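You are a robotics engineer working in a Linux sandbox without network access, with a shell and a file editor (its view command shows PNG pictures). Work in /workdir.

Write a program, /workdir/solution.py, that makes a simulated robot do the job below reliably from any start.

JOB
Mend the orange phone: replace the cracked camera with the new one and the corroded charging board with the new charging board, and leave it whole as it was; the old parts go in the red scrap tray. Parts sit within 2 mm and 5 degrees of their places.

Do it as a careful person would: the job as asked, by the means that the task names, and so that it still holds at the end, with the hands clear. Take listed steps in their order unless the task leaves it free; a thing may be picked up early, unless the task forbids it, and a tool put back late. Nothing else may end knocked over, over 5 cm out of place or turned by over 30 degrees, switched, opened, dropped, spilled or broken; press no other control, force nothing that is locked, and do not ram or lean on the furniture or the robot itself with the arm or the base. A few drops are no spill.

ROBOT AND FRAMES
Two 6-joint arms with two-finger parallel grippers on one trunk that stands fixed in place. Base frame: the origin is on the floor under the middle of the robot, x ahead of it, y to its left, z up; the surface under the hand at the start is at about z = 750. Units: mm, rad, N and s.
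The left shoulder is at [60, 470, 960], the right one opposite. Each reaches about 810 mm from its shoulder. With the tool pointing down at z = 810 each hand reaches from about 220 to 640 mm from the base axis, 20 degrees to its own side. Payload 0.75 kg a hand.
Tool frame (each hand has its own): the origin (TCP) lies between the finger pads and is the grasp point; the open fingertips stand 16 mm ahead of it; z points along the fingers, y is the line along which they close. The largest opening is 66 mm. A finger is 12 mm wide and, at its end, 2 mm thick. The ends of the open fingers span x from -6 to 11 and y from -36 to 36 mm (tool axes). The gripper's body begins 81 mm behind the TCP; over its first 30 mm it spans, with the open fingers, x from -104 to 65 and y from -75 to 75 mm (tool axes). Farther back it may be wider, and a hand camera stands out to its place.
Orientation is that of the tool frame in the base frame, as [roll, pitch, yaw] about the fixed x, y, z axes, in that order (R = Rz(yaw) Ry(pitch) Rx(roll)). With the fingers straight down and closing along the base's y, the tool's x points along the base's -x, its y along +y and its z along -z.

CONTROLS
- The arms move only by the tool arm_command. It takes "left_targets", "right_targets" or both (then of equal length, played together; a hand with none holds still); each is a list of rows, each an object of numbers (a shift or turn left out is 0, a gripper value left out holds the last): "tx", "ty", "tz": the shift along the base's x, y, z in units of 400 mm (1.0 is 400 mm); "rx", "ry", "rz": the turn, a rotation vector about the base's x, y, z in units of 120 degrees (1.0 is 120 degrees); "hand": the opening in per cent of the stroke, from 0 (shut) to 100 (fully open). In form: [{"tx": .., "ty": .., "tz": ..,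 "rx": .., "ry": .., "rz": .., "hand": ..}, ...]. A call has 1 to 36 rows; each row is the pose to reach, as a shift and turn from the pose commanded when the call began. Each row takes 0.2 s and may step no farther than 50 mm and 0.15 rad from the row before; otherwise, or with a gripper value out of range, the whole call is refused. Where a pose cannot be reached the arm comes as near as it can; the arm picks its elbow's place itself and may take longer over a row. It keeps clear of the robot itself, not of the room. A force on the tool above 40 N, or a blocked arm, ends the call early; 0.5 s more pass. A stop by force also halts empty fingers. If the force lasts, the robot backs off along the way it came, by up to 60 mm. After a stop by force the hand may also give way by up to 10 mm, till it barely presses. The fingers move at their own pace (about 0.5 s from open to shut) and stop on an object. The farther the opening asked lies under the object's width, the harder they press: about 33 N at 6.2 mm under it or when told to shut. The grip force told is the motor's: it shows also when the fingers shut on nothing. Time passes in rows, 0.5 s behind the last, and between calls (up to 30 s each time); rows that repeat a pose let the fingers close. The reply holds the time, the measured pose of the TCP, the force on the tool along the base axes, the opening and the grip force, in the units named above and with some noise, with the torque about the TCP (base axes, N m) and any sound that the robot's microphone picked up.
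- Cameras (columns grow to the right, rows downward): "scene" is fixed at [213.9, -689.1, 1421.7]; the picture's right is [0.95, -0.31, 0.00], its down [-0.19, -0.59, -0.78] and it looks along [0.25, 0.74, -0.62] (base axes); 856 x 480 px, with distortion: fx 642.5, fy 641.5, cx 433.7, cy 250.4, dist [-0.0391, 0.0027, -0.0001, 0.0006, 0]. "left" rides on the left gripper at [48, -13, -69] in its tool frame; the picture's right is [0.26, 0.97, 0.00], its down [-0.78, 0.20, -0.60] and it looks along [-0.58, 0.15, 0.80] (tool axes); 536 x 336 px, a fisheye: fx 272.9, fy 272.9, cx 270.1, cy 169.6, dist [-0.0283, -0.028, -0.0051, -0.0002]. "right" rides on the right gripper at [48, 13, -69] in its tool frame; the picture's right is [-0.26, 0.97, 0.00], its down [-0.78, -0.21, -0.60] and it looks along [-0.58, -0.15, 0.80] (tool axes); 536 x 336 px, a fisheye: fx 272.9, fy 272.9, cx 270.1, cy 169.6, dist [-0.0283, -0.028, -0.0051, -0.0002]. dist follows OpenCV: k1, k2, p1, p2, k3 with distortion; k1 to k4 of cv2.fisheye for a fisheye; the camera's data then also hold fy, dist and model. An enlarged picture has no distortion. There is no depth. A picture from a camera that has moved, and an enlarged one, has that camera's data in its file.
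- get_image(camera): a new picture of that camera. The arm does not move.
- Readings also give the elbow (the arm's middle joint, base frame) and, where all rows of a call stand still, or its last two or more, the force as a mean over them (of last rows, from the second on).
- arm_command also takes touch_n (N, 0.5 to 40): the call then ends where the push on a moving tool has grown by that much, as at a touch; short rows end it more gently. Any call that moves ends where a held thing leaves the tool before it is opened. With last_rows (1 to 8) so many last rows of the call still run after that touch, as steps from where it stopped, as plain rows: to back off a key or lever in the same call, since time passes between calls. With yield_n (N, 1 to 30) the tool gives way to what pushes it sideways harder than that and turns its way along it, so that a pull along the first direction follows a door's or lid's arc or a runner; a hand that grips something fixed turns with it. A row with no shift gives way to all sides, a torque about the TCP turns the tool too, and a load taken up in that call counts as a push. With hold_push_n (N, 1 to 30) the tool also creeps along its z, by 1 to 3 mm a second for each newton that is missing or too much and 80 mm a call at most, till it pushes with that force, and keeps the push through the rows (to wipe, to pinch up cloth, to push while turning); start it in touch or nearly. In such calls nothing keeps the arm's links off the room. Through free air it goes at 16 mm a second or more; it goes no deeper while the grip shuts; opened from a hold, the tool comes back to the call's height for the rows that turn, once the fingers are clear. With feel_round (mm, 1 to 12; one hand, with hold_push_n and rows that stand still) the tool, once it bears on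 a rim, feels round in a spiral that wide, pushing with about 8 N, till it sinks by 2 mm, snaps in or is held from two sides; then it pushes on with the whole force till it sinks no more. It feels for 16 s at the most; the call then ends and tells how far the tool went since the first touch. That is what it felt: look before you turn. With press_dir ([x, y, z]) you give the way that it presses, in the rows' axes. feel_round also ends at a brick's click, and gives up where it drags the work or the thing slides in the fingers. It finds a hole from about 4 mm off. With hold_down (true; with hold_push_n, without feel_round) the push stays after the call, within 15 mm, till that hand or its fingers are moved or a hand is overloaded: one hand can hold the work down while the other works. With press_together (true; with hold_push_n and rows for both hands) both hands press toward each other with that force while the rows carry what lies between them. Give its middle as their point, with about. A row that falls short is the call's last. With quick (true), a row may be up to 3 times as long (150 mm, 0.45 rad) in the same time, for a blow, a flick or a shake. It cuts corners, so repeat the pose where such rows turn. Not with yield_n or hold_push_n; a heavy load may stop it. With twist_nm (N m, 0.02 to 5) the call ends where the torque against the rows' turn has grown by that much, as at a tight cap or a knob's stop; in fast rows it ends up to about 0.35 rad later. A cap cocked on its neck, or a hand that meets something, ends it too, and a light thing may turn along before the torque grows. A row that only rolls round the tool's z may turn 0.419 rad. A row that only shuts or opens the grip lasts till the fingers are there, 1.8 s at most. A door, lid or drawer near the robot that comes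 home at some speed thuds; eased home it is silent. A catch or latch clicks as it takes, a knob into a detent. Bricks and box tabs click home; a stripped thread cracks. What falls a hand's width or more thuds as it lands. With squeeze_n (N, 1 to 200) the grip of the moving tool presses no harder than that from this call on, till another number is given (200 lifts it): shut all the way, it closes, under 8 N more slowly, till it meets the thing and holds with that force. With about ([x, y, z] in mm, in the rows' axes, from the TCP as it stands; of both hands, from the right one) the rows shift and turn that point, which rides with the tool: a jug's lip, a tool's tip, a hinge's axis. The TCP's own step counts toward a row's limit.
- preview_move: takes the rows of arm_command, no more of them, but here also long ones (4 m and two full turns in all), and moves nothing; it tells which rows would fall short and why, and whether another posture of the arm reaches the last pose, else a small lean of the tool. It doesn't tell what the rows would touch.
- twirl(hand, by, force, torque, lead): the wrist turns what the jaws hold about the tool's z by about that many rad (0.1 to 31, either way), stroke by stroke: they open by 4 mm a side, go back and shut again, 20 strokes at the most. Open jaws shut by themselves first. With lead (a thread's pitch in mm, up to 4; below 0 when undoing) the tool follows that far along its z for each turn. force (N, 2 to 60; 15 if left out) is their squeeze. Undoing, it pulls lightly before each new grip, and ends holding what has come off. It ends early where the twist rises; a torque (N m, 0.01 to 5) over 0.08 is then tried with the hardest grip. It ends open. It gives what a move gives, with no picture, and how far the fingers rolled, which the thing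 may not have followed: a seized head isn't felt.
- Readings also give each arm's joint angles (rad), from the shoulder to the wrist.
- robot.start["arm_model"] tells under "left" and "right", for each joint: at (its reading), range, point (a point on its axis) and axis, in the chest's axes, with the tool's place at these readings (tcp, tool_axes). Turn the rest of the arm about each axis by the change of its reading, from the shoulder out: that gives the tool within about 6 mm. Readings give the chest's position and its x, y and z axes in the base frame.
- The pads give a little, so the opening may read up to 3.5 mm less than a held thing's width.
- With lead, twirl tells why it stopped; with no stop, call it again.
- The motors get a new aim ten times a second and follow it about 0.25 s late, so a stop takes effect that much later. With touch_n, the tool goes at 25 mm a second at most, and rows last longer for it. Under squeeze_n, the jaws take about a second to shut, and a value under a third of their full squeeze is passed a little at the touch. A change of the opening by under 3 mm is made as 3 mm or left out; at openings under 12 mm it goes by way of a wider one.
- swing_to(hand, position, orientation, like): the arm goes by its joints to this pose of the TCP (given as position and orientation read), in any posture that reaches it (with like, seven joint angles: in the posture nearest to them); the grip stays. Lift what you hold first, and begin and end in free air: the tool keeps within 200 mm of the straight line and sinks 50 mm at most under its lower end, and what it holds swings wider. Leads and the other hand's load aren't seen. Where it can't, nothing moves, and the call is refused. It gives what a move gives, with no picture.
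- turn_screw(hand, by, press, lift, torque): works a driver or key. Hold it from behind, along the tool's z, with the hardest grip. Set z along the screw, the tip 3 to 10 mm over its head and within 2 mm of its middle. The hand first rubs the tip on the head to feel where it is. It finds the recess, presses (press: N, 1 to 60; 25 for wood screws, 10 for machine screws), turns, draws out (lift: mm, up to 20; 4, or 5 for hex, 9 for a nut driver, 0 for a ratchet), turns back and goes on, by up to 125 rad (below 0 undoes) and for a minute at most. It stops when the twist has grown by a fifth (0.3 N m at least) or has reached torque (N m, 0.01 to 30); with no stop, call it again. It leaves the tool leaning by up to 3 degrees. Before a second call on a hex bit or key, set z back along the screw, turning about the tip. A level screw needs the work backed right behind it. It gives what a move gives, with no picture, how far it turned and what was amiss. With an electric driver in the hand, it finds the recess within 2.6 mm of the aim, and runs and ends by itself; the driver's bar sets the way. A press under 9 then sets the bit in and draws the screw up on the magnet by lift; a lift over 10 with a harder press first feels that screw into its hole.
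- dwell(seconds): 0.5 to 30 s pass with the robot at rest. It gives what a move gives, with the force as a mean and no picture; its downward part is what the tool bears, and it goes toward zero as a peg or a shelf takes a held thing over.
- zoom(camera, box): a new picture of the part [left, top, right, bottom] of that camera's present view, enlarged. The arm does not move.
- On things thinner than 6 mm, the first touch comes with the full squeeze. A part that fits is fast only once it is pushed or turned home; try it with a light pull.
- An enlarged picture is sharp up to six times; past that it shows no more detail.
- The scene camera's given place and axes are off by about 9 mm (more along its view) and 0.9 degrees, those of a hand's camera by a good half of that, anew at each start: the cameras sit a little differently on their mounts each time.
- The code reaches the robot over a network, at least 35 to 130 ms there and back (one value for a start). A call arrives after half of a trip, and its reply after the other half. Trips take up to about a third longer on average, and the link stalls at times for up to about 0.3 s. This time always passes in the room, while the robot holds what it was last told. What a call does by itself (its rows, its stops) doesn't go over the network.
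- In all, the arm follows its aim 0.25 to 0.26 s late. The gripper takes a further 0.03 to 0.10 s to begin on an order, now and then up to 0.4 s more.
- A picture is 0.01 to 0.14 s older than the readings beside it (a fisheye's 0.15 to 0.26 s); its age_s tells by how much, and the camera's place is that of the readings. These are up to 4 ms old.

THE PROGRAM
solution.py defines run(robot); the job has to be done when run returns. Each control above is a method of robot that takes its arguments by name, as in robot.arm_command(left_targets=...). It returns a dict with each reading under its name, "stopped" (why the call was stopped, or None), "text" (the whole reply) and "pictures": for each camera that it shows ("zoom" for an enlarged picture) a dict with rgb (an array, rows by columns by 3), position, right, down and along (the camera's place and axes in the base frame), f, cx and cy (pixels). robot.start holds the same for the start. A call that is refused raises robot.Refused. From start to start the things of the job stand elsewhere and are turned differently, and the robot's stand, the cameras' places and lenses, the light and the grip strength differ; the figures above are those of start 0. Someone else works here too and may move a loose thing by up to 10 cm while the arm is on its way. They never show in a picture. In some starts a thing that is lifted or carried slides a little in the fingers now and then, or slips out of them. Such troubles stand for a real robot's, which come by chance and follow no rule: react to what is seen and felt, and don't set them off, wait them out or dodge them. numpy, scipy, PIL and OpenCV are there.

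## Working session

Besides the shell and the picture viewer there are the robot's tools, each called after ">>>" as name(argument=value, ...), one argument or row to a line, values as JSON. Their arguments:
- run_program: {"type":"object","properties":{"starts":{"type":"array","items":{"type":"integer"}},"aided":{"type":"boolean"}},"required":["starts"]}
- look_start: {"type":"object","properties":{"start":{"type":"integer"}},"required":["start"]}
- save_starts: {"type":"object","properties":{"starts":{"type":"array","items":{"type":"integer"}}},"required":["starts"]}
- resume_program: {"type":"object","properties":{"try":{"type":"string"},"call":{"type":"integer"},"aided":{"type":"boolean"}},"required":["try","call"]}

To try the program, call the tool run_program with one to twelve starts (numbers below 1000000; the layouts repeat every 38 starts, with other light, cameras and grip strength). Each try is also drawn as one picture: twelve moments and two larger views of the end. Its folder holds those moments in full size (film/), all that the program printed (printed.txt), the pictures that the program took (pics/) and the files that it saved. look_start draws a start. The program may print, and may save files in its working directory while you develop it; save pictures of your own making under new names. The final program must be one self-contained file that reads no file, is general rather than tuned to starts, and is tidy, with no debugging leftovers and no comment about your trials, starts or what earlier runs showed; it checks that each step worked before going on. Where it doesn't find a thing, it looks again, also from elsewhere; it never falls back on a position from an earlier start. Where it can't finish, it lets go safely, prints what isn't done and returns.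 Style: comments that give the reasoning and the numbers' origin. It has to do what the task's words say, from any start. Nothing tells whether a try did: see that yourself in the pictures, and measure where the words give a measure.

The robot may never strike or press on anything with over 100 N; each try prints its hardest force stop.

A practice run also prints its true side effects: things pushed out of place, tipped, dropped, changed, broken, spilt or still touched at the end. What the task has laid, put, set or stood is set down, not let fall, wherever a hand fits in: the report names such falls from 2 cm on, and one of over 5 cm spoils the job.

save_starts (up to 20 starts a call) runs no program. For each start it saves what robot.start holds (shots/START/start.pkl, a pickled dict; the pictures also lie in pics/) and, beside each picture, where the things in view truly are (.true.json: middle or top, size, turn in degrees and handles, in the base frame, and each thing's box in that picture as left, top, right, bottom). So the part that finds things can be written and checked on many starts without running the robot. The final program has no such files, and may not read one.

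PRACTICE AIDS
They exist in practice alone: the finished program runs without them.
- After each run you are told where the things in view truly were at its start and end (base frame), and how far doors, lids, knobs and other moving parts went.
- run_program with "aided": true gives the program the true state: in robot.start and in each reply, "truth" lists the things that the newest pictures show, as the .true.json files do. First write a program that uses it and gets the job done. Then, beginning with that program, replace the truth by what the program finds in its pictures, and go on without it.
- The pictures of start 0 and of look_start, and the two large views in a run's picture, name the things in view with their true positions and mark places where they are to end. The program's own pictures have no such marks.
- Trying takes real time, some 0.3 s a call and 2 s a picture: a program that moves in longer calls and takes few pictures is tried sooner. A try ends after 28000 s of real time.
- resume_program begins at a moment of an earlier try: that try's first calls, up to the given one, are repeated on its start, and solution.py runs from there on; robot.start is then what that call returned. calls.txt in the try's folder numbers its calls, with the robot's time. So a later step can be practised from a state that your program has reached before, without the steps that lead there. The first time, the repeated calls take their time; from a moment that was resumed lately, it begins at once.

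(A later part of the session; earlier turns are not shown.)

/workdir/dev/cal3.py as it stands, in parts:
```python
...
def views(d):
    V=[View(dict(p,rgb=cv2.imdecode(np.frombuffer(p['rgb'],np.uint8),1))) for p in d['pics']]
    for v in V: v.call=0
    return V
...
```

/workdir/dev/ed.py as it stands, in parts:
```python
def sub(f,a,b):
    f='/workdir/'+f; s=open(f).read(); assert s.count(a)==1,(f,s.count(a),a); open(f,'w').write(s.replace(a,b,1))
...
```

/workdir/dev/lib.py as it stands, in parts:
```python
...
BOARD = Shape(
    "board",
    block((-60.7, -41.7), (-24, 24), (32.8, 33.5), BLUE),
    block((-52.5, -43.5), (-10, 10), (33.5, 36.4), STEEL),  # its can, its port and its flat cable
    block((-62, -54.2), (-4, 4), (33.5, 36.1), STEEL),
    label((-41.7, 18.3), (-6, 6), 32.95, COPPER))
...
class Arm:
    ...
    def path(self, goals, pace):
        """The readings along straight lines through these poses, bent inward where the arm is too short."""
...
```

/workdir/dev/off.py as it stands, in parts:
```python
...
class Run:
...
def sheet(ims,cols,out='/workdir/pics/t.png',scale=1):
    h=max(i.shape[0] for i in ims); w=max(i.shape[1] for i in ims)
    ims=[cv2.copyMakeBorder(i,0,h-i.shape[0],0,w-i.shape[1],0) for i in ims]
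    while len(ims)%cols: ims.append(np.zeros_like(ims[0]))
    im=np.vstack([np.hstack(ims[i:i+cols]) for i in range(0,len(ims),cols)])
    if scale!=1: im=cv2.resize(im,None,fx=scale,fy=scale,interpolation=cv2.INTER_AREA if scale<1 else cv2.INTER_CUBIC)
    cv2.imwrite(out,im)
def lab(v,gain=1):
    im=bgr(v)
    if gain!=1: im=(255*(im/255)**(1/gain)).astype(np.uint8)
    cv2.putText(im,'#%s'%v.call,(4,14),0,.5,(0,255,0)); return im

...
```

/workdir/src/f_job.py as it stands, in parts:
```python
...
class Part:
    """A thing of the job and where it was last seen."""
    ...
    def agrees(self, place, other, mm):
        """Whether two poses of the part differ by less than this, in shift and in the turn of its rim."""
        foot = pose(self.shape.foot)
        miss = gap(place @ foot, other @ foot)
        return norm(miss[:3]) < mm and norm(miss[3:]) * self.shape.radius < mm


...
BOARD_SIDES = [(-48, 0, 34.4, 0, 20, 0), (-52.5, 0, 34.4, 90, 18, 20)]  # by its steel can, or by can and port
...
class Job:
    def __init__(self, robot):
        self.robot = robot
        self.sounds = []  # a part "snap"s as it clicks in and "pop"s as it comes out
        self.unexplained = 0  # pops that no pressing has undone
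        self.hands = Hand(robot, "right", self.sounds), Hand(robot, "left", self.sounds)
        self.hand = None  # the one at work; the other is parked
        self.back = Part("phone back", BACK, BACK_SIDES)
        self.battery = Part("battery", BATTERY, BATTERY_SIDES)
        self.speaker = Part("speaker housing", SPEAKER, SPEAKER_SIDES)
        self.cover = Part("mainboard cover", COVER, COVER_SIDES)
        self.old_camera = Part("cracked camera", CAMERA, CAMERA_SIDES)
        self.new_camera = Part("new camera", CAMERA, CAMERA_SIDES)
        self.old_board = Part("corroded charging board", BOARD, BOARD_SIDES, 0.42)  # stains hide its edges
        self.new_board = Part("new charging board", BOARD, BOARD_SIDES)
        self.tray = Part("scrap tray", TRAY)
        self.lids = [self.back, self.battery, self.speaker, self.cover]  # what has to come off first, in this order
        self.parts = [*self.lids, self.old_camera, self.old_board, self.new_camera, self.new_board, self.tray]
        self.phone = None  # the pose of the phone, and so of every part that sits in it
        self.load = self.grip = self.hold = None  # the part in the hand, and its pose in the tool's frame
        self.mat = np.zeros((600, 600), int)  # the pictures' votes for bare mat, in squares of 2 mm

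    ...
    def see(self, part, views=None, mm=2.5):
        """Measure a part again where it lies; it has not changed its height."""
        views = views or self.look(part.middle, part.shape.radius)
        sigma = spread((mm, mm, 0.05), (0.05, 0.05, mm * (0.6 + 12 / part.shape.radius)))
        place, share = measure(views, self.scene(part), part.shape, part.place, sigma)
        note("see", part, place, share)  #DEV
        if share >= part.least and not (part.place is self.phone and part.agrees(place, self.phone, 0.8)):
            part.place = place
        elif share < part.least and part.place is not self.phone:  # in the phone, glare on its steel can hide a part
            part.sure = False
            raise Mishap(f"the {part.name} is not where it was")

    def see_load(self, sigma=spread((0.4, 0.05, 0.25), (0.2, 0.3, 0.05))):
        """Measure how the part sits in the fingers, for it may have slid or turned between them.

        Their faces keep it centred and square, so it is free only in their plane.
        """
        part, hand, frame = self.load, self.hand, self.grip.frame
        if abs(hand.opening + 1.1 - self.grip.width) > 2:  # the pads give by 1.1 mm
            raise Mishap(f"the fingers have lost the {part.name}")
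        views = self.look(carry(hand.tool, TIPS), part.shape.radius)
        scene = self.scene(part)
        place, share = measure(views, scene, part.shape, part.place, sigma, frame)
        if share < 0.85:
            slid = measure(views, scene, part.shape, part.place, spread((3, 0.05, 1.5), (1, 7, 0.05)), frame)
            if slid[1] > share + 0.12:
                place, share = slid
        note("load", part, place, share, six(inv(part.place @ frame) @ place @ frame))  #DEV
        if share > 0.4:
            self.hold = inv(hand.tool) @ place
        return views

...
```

```bash
cd /workdir && ls runs | tail -14 && grep -n "not where" -B6 -A2 runs/048_start1022/out.txt | cut -c1-200 | head -120; ls runs/048_start1022/pics | wc -l
```

```text
045_start37
046_start37
048_start1018
048_start1019
048_start1020
048_start1021
048_start1022
048_start1023
048_start1024
048_start1025
048_start1028
048_start1034
048_start1041
048_start37
310-[336] inspected new charging board [-22.12  -1.01  34.13] yaw -1.6 tilt 0.3 off [-0.27 -1.01  1.33] |true [-22.  -1.  34.] -2 0 0.79
311-[336] PLAN in the phone right grip [-48.   0.] 0 lean 0 new charging board [-21.85  -0.    32.8 ] yaw -0.0 tilt 0.0 off [ 0. -0.  0.]  1.7
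312-[339] located right [ 458.01 -138.16   75.68] [ 0.25  0.24 -0.08] [-0.08  0.09 -0.07] 0.89
313-[339] see new charging board [-22.06  -1.08  34.12] yaw -1.6 tilt 0.3 off [-0.21 -1.08  1.32] |true [-22.  -1.  34.] -2 0 0.58
314-[342] located right [ 456.19 -139.08   60.52] [ 0.18 -0.12  0.14] [0.09 0.06 0.05] 0.92
315-[342] see new charging board [-22.07  -1.09  34.13] yaw -1.6 tilt 0.3 off [-0.22 -1.09  1.33] |true [-22.  -1.  34.] -2 0 0.50
316:[342] MISHAP the new charging board is not where it was
317-[348] located right [ 467.35 -139.55   74.79] [-0.28  0.03 -0.09] [ 0.02 -0.04 -0.01] 0.93
318-[351] located right [ 473.7  -148.75   76.01] [-0.07  0.06  0.05] [ 0.04 -0.03 -0.05] 0.93
--
327-[351] spot new charging board [-26.35 -11.89  32.83] yaw -23.2 tilt 10.8 off [ -4.5  -11.89   0.03] |true [-22.  -1.  34.] -2 0 0.18 0.47
328-[351] spot new charging board [-34.74  12.64  35.73] yaw 84.2 tilt 4.4 |true [-22.  -1.  34.] -2 0 0.26 0.46
329-[351] inspected new charging board [-22.11  -1.01  34.16] yaw -1.6 tilt 0.3 off [-0.26 -1.01  1.36] |true [-22.  -1.  34.] -2 0 0.81
330-[351] PLAN in the phone right grip [-48.   0.] 0 lean 0 new charging board [-21.85  -0.    32.8 ] yaw -0.0 tilt 0.0 off [ 0. -0.  0.]  3.2
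331-[354] located right [ 457.2  -137.57   76.53] [ 0.36 -0.06 -0.08] [-0.06  0.01 -0.04] 0.89
332-[354] see new charging board [-22.06  -1.08  34.13] yaw -1.6 tilt 0.3 off [-0.21 -1.08  1.33] |true [-22.  -1.  34.] -2 0 0.53
333:[354] MISHAP the new charging board is not where it was
334-[360] located right [ 468.8  -138.56   75.47] [-0.14  0.2  -0.11] [0.06 0.02 0.14] 0.93
335-[363] located right [ 473.25 -147.43   76.74] [-0.18 -0.41  0.12] [-0.02 -0.06 -0.08] 0.93
--
346-[363] inspected new charging board [-22.12  -1.01  34.14] yaw -1.6 tilt 0.3 off [-0.27 -1.01  1.34] |true [-22.  -1.  34.] -2 0 0.79
347-[363] PLAN in the phone right grip [-48.   0.] 0 lean 0 new charging board [-21.85  -0.    32.8 ] yaw -0.0 tilt 0.0 off [ 0. -0.  0.]  4.7
348-[366] located right [ 457.02 -138.3    75.83] [0.23 0.16 0.19] [-0.07  0.13 -0.05] 0.88
349-[366] see new charging board [-22.06  -1.09  34.12] yaw -1.6 tilt 0.3 off [-0.21 -1.09  1.32] |true [-22.  -1.  34.] -2 0 0.63
350-[369] located right [ 457.39 -137.86   61.77] [-0.01 -0.15 -0.24] [ 0.03 -0.06  0.09] 0.92
351-[369] see new charging board [-22.07  -1.1   34.1 ] yaw -1.6 tilt 0.3 off [-0.22 -1.1   1.3 ] |true [-22.  -1.  34.] -2 0 0.51
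352:[369] MISHAP the new charging board is not where it was
353-[375] located right [ 468.18 -138.88   76.29] [0.04 0.18 0.05] [0.03 0.02 0.02] 0.93
354-[378] located right [ 473.85 -148.21   76.49] [-0.15 -0.08 -0.04] [-0.08 -0.09 -0.02] 0.93
--
365-[378] inspected new charging board [-22.12  -1.    34.14] yaw -1.6 tilt 0.3 off [-0.27 -1.    1.34] |true [-22.  -1.  34.] -2 0 0.80
366-[378] PLAN in the phone right grip [-48.   0.] 0 lean 0 new charging board [-21.85  -0.    32.8 ] yaw -0.0 tilt 0.0 off [ 0. -0.  0.]  6.2
367-[381] located right [ 457.03 -137.42   75.36] [ 0.04 -0.06 -0.02] [ 0.05  0.11 -0.09] 0.88
368-[381] see new charging board [-22.06  -1.07  34.13] yaw -1.6 tilt 0.3 off [-0.21 -1.07  1.33] |true [-22.  -1.  34.] -2 0 0.59
369-[384] located right [ 456.28 -138.44   60.75] [ 0.05 -0.02  0.09] [0.04 0.03 0.07] 0.92
370-[384] see new charging board [-22.08  -1.06  34.14] yaw -1.7 tilt 0.3 off [-0.23 -1.06  1.34] |true [-22.  -1.  34.] -2 0 0.49
371:[384] MISHAP the new charging board is not where it was
372-[390] located right [ 469.48 -138.47   74.07] [-0.06  0.16 -0.26] [ 0.03 -0.11  0.03] 0.93
373-[393] located right [ 473.   -148.55   75.69] [-0.09 -0.12  0.3 ] [-0.03  0.01 -0.05] 0.93
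--
384-[393] inspected new charging board [-22.13  -1.02  34.17] yaw -1.7 tilt 0.3 off [-0.28 -1.02  1.37] |true [-22.  -1.  34.] -2 0 0.79
385-[393] PLAN in the phone right grip [-48.   0.] 0 lean 0 new charging board [-21.85  -0.    32.8 ] yaw -0.0 tilt 0.0 off [ 0. -0.  0.]  7.7
386-[396] located right [ 456.75 -137.98   76.72] [ 0.1  -0.08 -0.08] [-0.1   0.08  0.01] 0.88
387-[396] see new charging board [-22.05  -1.08  34.14] yaw -1.6 tilt 0.3 off [-0.2  -1.08  1.34] |true [-22.  -1.  34.] -2 0 0.62
388-[399] located right [ 456.68 -138.12   60.1 ] [ 0.04  0.35 -0.2 ] [ 0.05 -0.03  0.01] 0.92
389-[399] see new charging board [-22.08  -1.05  34.14] yaw -1.6 tilt 0.3 off [-0.23 -1.05  1.34] |true [-22.  -1.  34.] -2 0 0.50
390:[399] MISHAP the new charging board is not where it was
391-[405] located right [ 469.07 -138.69   76.11] [-0.05 -0.16  0.15] [ 0.08 -0.04 -0.04] 0.93
392-[408] located right [ 473.62 -148.32   75.38] [0.03 0.11 0.02] [-0.03  0.02  0.06] 0.93
--
401-[408] spot new charging board [-5.68 -6.26 43.66] yaw 173.9 tilt 10.7 |true [-22.  -1.  34.] -2 0 0.67 0.54
402-[408] spot new charging board [-34.41  12.6   35.68] yaw 83.5 tilt 5.7 |true [-22.  -1.  34.] -2 0 0.28 0.47
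403-[408] inspected new charging board [-22.13  -1.01  34.17] yaw -1.7 tilt 0.4 off [-0.28 -1.01  1.37] |true [-22.  -1.  34.] -2 0 0.81
404-[408] PLAN in the phone right grip [-48.   0.] 0 lean 0 new charging board [-21.85  -0.    32.8 ] yaw -0.0 tilt 0.0 off [ 0. -0.  0.]  9.2
405-[411] located right [ 456.75 -137.92   76.36] [-0.23  0.06 -0.03] [-0.09  0.06  0.01] 0.88
406-[411] see new charging board [-22.06  -1.06  34.15] yaw -1.6 tilt 0.4 off [-0.21 -1.06  1.35] |true [-22.  -1.  34.] -2 0 0.52
407:[411] MISHAP the new charging board is not where it was
408-[417] located right [ 469.04 -138.17   75.16] [ 0.16 -0.25  0.14] [ 0.1  -0.07 -0.03] 0.92
409-[420] located right [ 472.82 -147.54   75.29] [-0.05 -0.02 -0.11] [ 0.01 -0.04 -0.04] 0.92
--
418-[420] spot new charging board [-2.79 -5.15 41.39] yaw 174.7 tilt 9.3 |true [-22.  -1.  34.] -2 0 0.72 0.53
419-[420] spot new charging board [-34.16  12.74  35.65] yaw 83.1 tilt 6.5 |true [-22.  -1.  34.] -2 0 0.28 0.44
420-[420] inspected new charging board [-22.13  -1.01  34.15] yaw -1.6 tilt 0.3 off [-0.28 -1.01  1.35] |true [-22.  -1.  34.] -2 0 0.78
421-[420] PLAN in the phone right grip [-48.   0.] 0 lean 0 new charging board [-21.85  -0.    32.8 ] yaw -0.0 tilt 0.0 off [ 0. -0.  0.]  10.7
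422-[423] located right [ 456.59 -137.8    75.61] [0.13 0.09 0.01] [-0.12  0.18  0.04] 0.88
423-[423] see new charging board [-22.04  -1.08  34.13] yaw -1.6 tilt 0.3 off [-0.19 -1.08  1.33] |true [-22.  -1.  34.] -2 0 0.51
424:[423] MISHAP the new charging board is not where it was
425-[429] located right [ 468.31 -138.98   75.47] [ 0.08  0.02 -0.08] [ 0.13 -0.14  0.05] 0.92
426-[432] located right [ 472.79 -147.59   76.37] [-0.24 -0.05  0.15] [-0.01 -0.05 -0.02] 0.93
--
437-[432] inspected new charging board [-22.12  -1.01  34.14] yaw -1.6 tilt 0.3 off [-0.27 -1.01  1.34] |true [-22.  -1.  34.] -2 0 0.78
438-[432] PLAN in the phone right grip [-48.   0.] 0 lean 0 new charging board [-21.85  -0.    32.8 ] yaw -0.0 tilt 0.0 off [ 0. -0.  0.]  12.2
439-[435] located right [ 457.06 -138.19   76.17] [ 0.04 -0.06 -0.2 ] [-0.12  0.06 -0.11] 0.88
440-[435] see new charging board [-22.06  -1.09  34.12] yaw -1.6 tilt 0.3 off [-0.21 -1.09  1.32] |true [-22.  -1.  34.] -2 0 0.56
441-[438] located right [ 456.84 -137.7    60.58] [ 0.   -0.02  0.14] [0.07 0.04 0.07] 0.91
442-[438] see new charging board [-22.07  -1.07  34.13] yaw -1.6 tilt 0.3 off [-0.22 -1.07  1.33] |true [-22.  -1.  34.] -2 0 0.49
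443:[438] MISHAP the new charging board is not where it was
444-[444] located right [ 469.53 -139.26   75.74] [0.13 0.24 0.29] [-0.01 -0.1  -0.04] 0.93
445-[447] located right [ 473.88 -148.12   76.05] [ 0.03 -0.11 -0.23] [-0.02  0.08  0.05] 0.93
576
```

```bash
cd /workdir && ls runs/048_start1022/pics | sed -n '1,6p'; ls runs/048_start1022/pics | grep -E "^(34[0-3])"; sed -n 1,60p dev/off.py; sed -n 285,312p runs/048_start1022/out.txt | cut -c1-220
```

```text
000_left.json
000_left.png
000_right.json
000_right.png
000_scene.json
000_scene.png
import sys,pickle; sys.path.insert(0,'/workdir/dev')
from lib import *
np.set_printoptions(precision=2,suppress=True,linewidth=200)
class Run:
    def __init__(s,name,first=0):
        s.L=pickle.load(open(f'/workdir/runs/{name}/log.pkl','rb')); s.views={}; s.replies={}; s.parts=[]; n=first
        for e in s.L:
            if e[0]=='part': s.parts.append(e[1:]); continue
            if e[0] in('fit','follow','settle','start'): continue
            if e[0]=='view':
                if e[1] in s.views: v=s.views[e[1]]; v.pose=e[2]; v.known=True; v.extra=e[3:]; v.fingers=(finger_shape(e[4]),e[3])
                continue
            n+=1; s.replies[n]=e
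            for c,p in (e[2].get('pictures') or {}).items():
                v=View(dict(p,rgb=cv2.imdecode(np.frombuffer(p['rgb'],np.uint8),1))); v.call=n; v.known=False; v.truth=e[2].get('truth'); s.views[n]=v
def bgr(v): return np.ascontiguousarray(v.rgb[:,:,::-1])
def rect(v,x0,x1,y0,y1,z,k,ticks=5,gain=1):
    X,Y=np.meshgrid(np.arange(x0,x1,1/k),np.arange(y1,y0,-1/k)); uv=v.pixels(carry(inv(v.pose),np.stack([X,Y,np.full_like(X,z)],-1))).astype(np.float32)
    im=cv2.remap(bgr(v),uv[...,0],uv[...,1],cv2.INTER_CUBIC)
    if gain!=1: im=(255*(im/255)**(1/gain)).astype(np.uint8)
    if ticks:
        for x in np.arange(np.ceil(x0/ticks)*ticks,x1,ticks):
            u=int(round((x-x0)*k)); cv2.line(im,(u,0),(u,6),(0,255,255)); cv2.putText(im,'%g'%x,(u-8,16),0,.36,(0,255,255))
            for y in np.arange(np.ceil(y0/ticks)*ticks,y1,ticks): cv2.circle(im,(u,int(round((y1-y)*k))),1,(255,0,255),-1)
        for y in np.arange(np.ceil(y0/ticks)*ticks,y1,ticks):
            w=int(round((y1-y)*k)); cv2.line(im,(0,w),(6,w),(0,255,255)); cv2.putText(im,'%g'%y,(8,w+3),0,.36,(0,255,255))
    cv2.putText(im,'#%s z=%g'%(v.call,z),(30,im.shape[0]-6),0,.45,(0,255,0))
    return im
def sheet(ims,cols,out='/workdir/pics/t.png',scale=1):
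    h=max(i.shape[0] for i in ims); w=max(i.shape[1] for i in ims)
    ims=[cv2.copyMakeBorder(i,0,h-i.shape[0],0,w-i.shape[1],0) for i in ims]
    while len(ims)%cols: ims.append(np.zeros_like(ims[0]))
    im=np.vstack([np.hstack(ims[i:i+cols]) for i in range(0,len(ims),cols)])
    if scale!=1: im=cv2.resize(im,None,fx=scale,fy=scale,interpolation=cv2.INTER_AREA if scale<1 else cv2.INTER_CUBIC)
    cv2.imwrite(out,im)
def lab(v,gain=1):
    im=bgr(v)
    if gain!=1: im=(255*(im/255)**(1/gain)).astype(np.uint8)
    cv2.putText(im,'#%s'%v.call,(4,14),0,.5,(0,255,0)); return im

I4=np.eye(4); LAST={}
import lib
lib.SHAPES
def _note(kind,*a):
    if kind=='fit': LAST['fit']=a
lib.note=_note
def drawfit(k=1,gain=1.2,crop=None):
    S,X,hit,left,bl=LAST['fit']; out=[]; n=0; pix=np.vstack([v.pixels(carry(A@X,e.points)) for v,A,e in S])
    for v,_,e in S:
        im=lab(v,gain); im=cv2.resize(im,None,fx=k,fy=k,interpolation=cv2.INTER_CUBIC)
        for p,h in zip(pix[n:n+len(e)],hit[n:n+len(e)]):
            q=((p+.5)*k-.5).round().astype(int)
            if 0<=q[0]<im.shape[1] and 0<=q[1]<im.shape[0]: im[q[1],q[0]]=(0,255,0) if h else (255,0,255)
        if crop:
            c=np.clip((pix[n:n+len(e)].mean(0)*k).astype(int)-crop//2,0,im.shape[0]-crop); im=im[c[1]:c[1]+crop,c[0]:c[0]+crop]
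        n+=len(e); out.append(im)
    return out
def hidden(v): return [carry(inv(v.pose)@v.fingers[1],b) for b in v.fingers[0].blocks]
import io
def ck(path):
[307] sunk new charging board [-21.46   0.59  33.48] yaw 0.3 tilt 0.4 off [0.39 0.59 0.68] |true [-23.   0.  38.] 0 1 1.00
[308] bear 5 [-0.   -0.1  -0.11] [-0.9  0.7  6.2]
[309] bear 9 [ 0.  -0.2 -0.3] [-4.  -3.1 12.3]
[310] bear 14 [ 0.1 -0.2 -0.4] [-4.9 -2.5 17.7]
[311] bear 20 [ 0.1 -0.2 -0.5] [ 0.4  0.7 22.1]
[314] located right [ 457.83 -137.22   50.5 ] [-0.05  0.45  0.12] [ 0.01 -0.04  0.05] 0.93
[314] load new charging board [-22.26   0.43  34.04] yaw 0.6 tilt 0.2 off [-0.41  0.43  1.24] |true [-22.   1.  34.] 1 0 0.46 [-0.31  0.02  0.47 -0.21 -0.02  0.06]
[319] located right [ 457.32 -137.82   67.4 ] [ 0.25 -0.39 -0.02] [-0.08  0.02 -0.02] 0.96
[320]       settle 0 [0.15 0.11 0.82] [-0.06 -0.11  0.01]
[322] bear 9 [ 0.2   0.   -0.21] [-1.2  0.5 11.9]
[323] bear 15 [ 0.29 -0.09 -0.22] [ 6.   4.7 17.3]
[324] bear 22 [ 0.29 -0.1  -0.31] [-2.2 -0.5 22.3]
[327] MISHAP the new charging board does not click in
[333] located right [ 467.92 -138.02   73.83] [-0.37  0.25 -0.06] [0.05 0.   0.01] 0.92
[336] located right [ 473.11 -146.65   74.79] [-0.15 -0.29 -0.09] [ 0.   -0.05  0.06] 0.93
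[336] spot new charging board [-22.08  -1.02  34.13] yaw -1.6 tilt 0.5 off [-0.23 -1.02  1.33] |true [-22.  -1.  34.] -2 0 0.69 0.94
[336] spot new charging board [-36.08 -11.44  33.73] yaw 83.7 tilt 13.7 |true [-22.  -1.  34.] -2 0 0.28 0.46
[336] spot new charging board [-37.68 -15.37  38.17] yaw -86.2 tilt 10.0 |true [-22.  -1.  34.] -2 0 0.34 0.43
[336] spot new charging board [-35.01  13.3   34.1 ] yaw 85.1 tilt 2.8 |true [-22.  -1.  34.] -2 0 0.26 0.42
[336] spot new charging board [-37.35 -12.96  37.98] yaw -83.2 tilt 19.2 |true [-22.  -1.  34.] -2 0 0.31 0.42
[336] spot new charging board [-22.04  -0.73  33.57] yaw -2.0 tilt 0.9 off [-0.19 -0.73  0.77] |true [-22.  -1.  34.] -2 0 0.86 0.90
[336] spot new charging board [-2.5  -4.71 40.56] yaw 175.5 tilt 7.3 |true [-22.  -1.  34.] -2 0 0.71 0.57
[336] spot new charging board [-6.18 -6.17 43.7 ] yaw 173.4 tilt 11.5 |true [-22.  -1.  34.] -2 0 0.65 0.51
[336] spot new charging board [-22.03  -0.73  33.57] yaw -1.9 tilt 0.8 off [-0.18 -0.73  0.77] |true [-22.  -1.  34.] -2 0 0.87 0.50
[336] spot new charging board [-36.01  11.73  37.86] yaw 86.5 tilt 4.0 |true [-22.  -1.  34.] -2 0 0.26 0.44
[336] inspected new charging board [-22.12  -1.01  34.13] yaw -1.6 tilt 0.3 off [-0.27 -1.01  1.33] |true [-22.  -1.  34.] -2 0 0.79
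[336] PLAN in the phone right grip [-48.   0.] 0 lean 0 new charging board [-21.85  -0.    32.8 ] yaw -0.0 tilt 0.0 off [ 0. -0.  0.]  1.7
[339] located right [ 458.01 -138.16   75.68] [ 0.25  0.24 -0.08] [-0.08  0.09 -0.07] 0.89
```

```bash
cd /workdir && cat > /tmp/v.py <<'E'
import sys; sys.path.insert(0,'/workdir/dev')
from off import *
r=Run('048_start1022')
print([k for k in r.views if 300<k<345])
sheet([lab(r.views[k]) for k in (314,336,339,342)],2)
E
python3 /tmp/v.py; sed -n 270,286p runs/048_start1022/out.txt | cut -c1-220
```

```text
[313, 314, 319, 332, 333, 335, 336, 338, 339, 341, 342]
[270] load new charging board [-22.28  -0.24  38.96] yaw -0.2 tilt 0.2 off [-0.43 -0.24  6.16] |true [-22.   0.  39.] 0 0 0.39 [-0.05  0.01  0.07 -0.02  0.1  -0.02]
[281]       settle 10 [1.06 0.68 0.75] [ 0.09 -0.44 -0.01]
[282] sunk new charging board [-22.83  -0.49  33.31] yaw 0.0 tilt 0.4 off [-0.98 -0.49  0.51] |true [-22.   0.  39.] 0 0 0.00
[283] bear 5 [ 0.2  0.  -0.3] [5.4 4.5 9.6]
[284] bear 9 [ 0.2  0.  -0.3] [ 1.9  2.9 14.4]
[285] bear 14 [ 0.3 -0.1 -0.4] [ 2.5  2.5 18. ]
[286] bear 20 [ 0.3  -0.09 -0.51] [ 3.4  4.4 24. ]
[289] located right [ 458.52 -137.19   52.27] [-0.03  0.13  0.14] [-0.03  0.01  0.01] 0.98
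[289] load new charging board [-21.67   0.13  35.44] yaw 0.1 tilt 0.6 off [0.18 0.13 2.64] |true [-22.   0.  35.] 0 1 0.36 [-0.19  0.    0.32 -0.2   0.53  0.05]
[292] located right [ 459.01 -136.41   62.24] [ 0.19  0.15 -0.22] [ 0.05 -0.01 -0.1 ] 0.95
[292] load new charging board [-20.78   0.99  45.29] yaw 0.1 tilt 0.2 off [ 1.07  0.99 12.49] |true [-21.   1.  45.] 0 0 0.61 [ 0.12 -0.01 -0.13 -0.27  0.08  0.07]
[293]       settle 0 [ 0.38 -0.57  1.38] [-0.1  -0.12  0.03]
[295] located right [ 457.49 -137.01   55.5 ] [-0.12 -0.25  0.06] [-0.   -0.03  0.03] 0.97
[295] load new charging board [-22.47   0.42  38.44] yaw 0.0 tilt 0.4 off [-0.62  0.42  5.64] |true [-23.   0.  38.] 0 1 0.38 [-0.08  0.06  0.12 -0.05  0.27  0.03]
[306]       settle 10 [-0.11 -0.22  1.25] [-0.25 -0.12 -0.3 ]
[307] sunk new charging board [-21.46   0.59  33.48] yaw 0.3 tilt 0.4 off [0.39 0.59 0.68] |true [-23.   0.  38.] 0 1 1.00
[308] bear 5 [-0.   -0.1  -0.11] [-0.9  0.7  6.2]
```

View /workdir/pics/t.png

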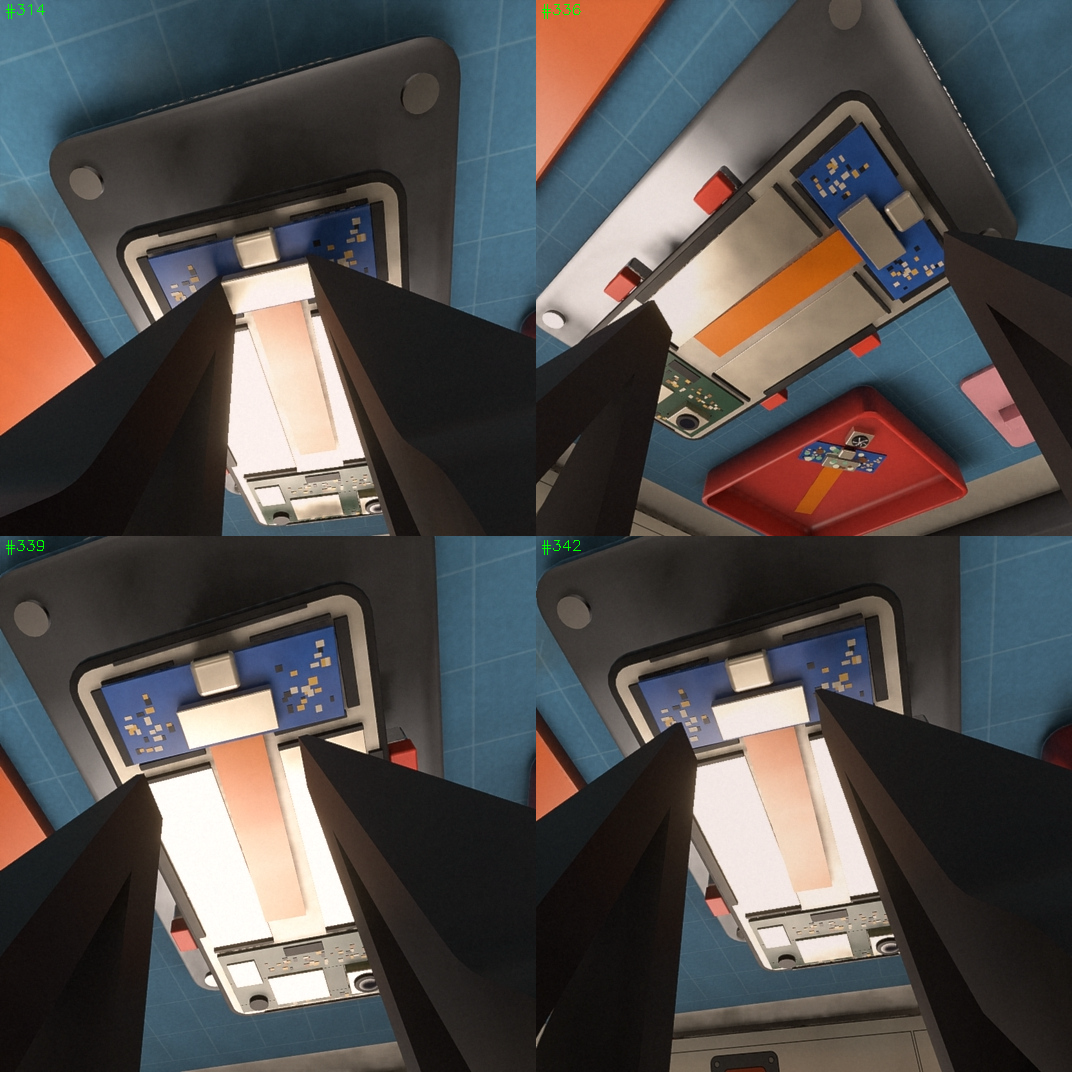

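```bash
cd /workdir && cat > /tmp/e.py <<'E'
import sys; sys.path.insert(0,'/workdir/dev')
from ed import *
f='/workdir/src/f_job.py'
sub(f,'''        self.new_board = Part("new charging board", BOARD, BOARD_SIDES)
''','''        self.new_board = Part("new charging board", BOARD, BOARD_SIDES, 0.5)  # glare can bleach its flex
''')
sub(f,'''        elif share < part.least and part.place is not self.phone:  # in the phone, glare on its steel can hide a part
''','''        elif share < part.least and not part.agrees(part.place, self.phone, 3):  # glare on the phone's steel hides it
''')
sub(f,"        if share > 0.4:\n            self.hold","        if share > 1 / 3:\n            self.hold")
E
cat dev/ed.py; python3 /tmp/e.py; cat src/a_head.py | head -70
```

```text
def sub(f,a,b):
    f='/workdir/'+f; s=open(f).read(); assert s.count(a)==1,(f,s.count(a),a); open(f,'w').write(s.replace(a,b,1))
def between(f,a,b,new):
    f='/workdir/'+f; s=open(f).read(); assert s.count(a)==1,(f,s.count(a),a); i=s.index(a); j=s.index(b,i) if b else len(s); open(f,'w').write(s[:i]+new+s[j:])
"""Mend the orange phone: change its camera and its charging board, and close it again.

A part must be set to within about a millimetre and a degree, but the arms' readings are several
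times as far off, and their joints stick. So the program goes by what the hand cameras see:

- All poses are in the station's frame, which is that of the grid printed on the mat. At each look
  the grid and the phone's holder are fitted to the picture, which gives the hand's true pose.
- Each thing has a model of a few coloured blocks. It is found by its patches of colour and then
  measured by its edges, where it lies and again in the fingers.
- Moves are made in the joints' angles, each aim leading its joint by that joint's friction.
- The job is a list of "bring this part there". Each step is checked by the width in the fingers,
  by pictures and by the sound of the clips. If a part slips or has been moved, it is sought and
  the step is taken up anew from where it lies.

Units are mm, rad and N, and poses are 4 x 4 matrices.
"""
import copy
import time

import cv2
import numpy as np
from scipy.optimize import least_squares
from scipy.spatial import ConvexHull
from scipy.spatial.transform import Rotation


class Mishap(Exception):
    """Something went wrong that a new attempt may put right."""


class Trouble(Exception):
    """A step did not work and could not be put right."""


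# ---------------------------------------------------------------- poses

inv = np.linalg.inv
norm = np.linalg.norm
DEG = np.pi / 180
DOWN = np.diag([-1.0, 1.0, -1.0])  # tool axes with the fingers straight down


def rot(vector):
    """The matrix for a rotation vector."""
    return cv2.Rodrigues(np.array(vector, float))[0]


def rotvec(matrix):
    return Rotation.from_matrix(matrix[:3, :3]).as_rotvec()


def pose(place=(0, 0, 0), axes=np.eye(3)):
    matrix = np.eye(4)
    matrix[:3, :3], matrix[:3, 3] = axes, place
    return matrix


def flat(x, y, z, yaw=0.0):
    """A level pose."""
    return pose((x, y, z), rot((0, 0, yaw)))


def small(change):
    """The pose for six numbers: a shift and a rotation vector."""
    return pose(change[:3], rot(change[3:]))


def six(matrix):
    """A pose as a shift and a rotation vector."""
    return np.r_[matrix[:3, 3], rotvec(matrix)]Traceback (most recent call last):
  File "/tmp/e.py", line 4, in <module>
    sub(f,'''        self.new_board = Part("new charging board", BOARD, BOARD_SIDES)
    ~~~^^^^^^^^^^^^^^^^^^^^^^^^^^^^^^^^^^^^^^^^^^^^^^^^^^^^^^^^^^^^^^^^^^^^^^^^^^^^^
    ''','''        self.new_board = Part("new charging board", BOARD, BOARD_SIDES, 0.5)  # glare can bleach its flex
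    ^^^^^^^^^^^^^^^^^^^^^^^^^^^^^^^^^^^^^^^^^^^^^^^^^^^^^^^^^^^^^^^^^^^^^^^^^^^^^^^^^^^^^^^^^^^^^^^^^^^^^^^^^^^^^^^^
    ''')
    ^^^^
  File "/workdir/dev/ed.py", line 2, in sub
    f='/workdir/'+f; s=open(f).read(); assert s.count(a)==1,(f,s.count(a),a); open(f,'w').write(s.replace(a,b,1))
                       ~~~~^^^
FileNotFoundError: [Errno 2] No such file or directory: '/workdir//workdir/src/f_job.py'
```

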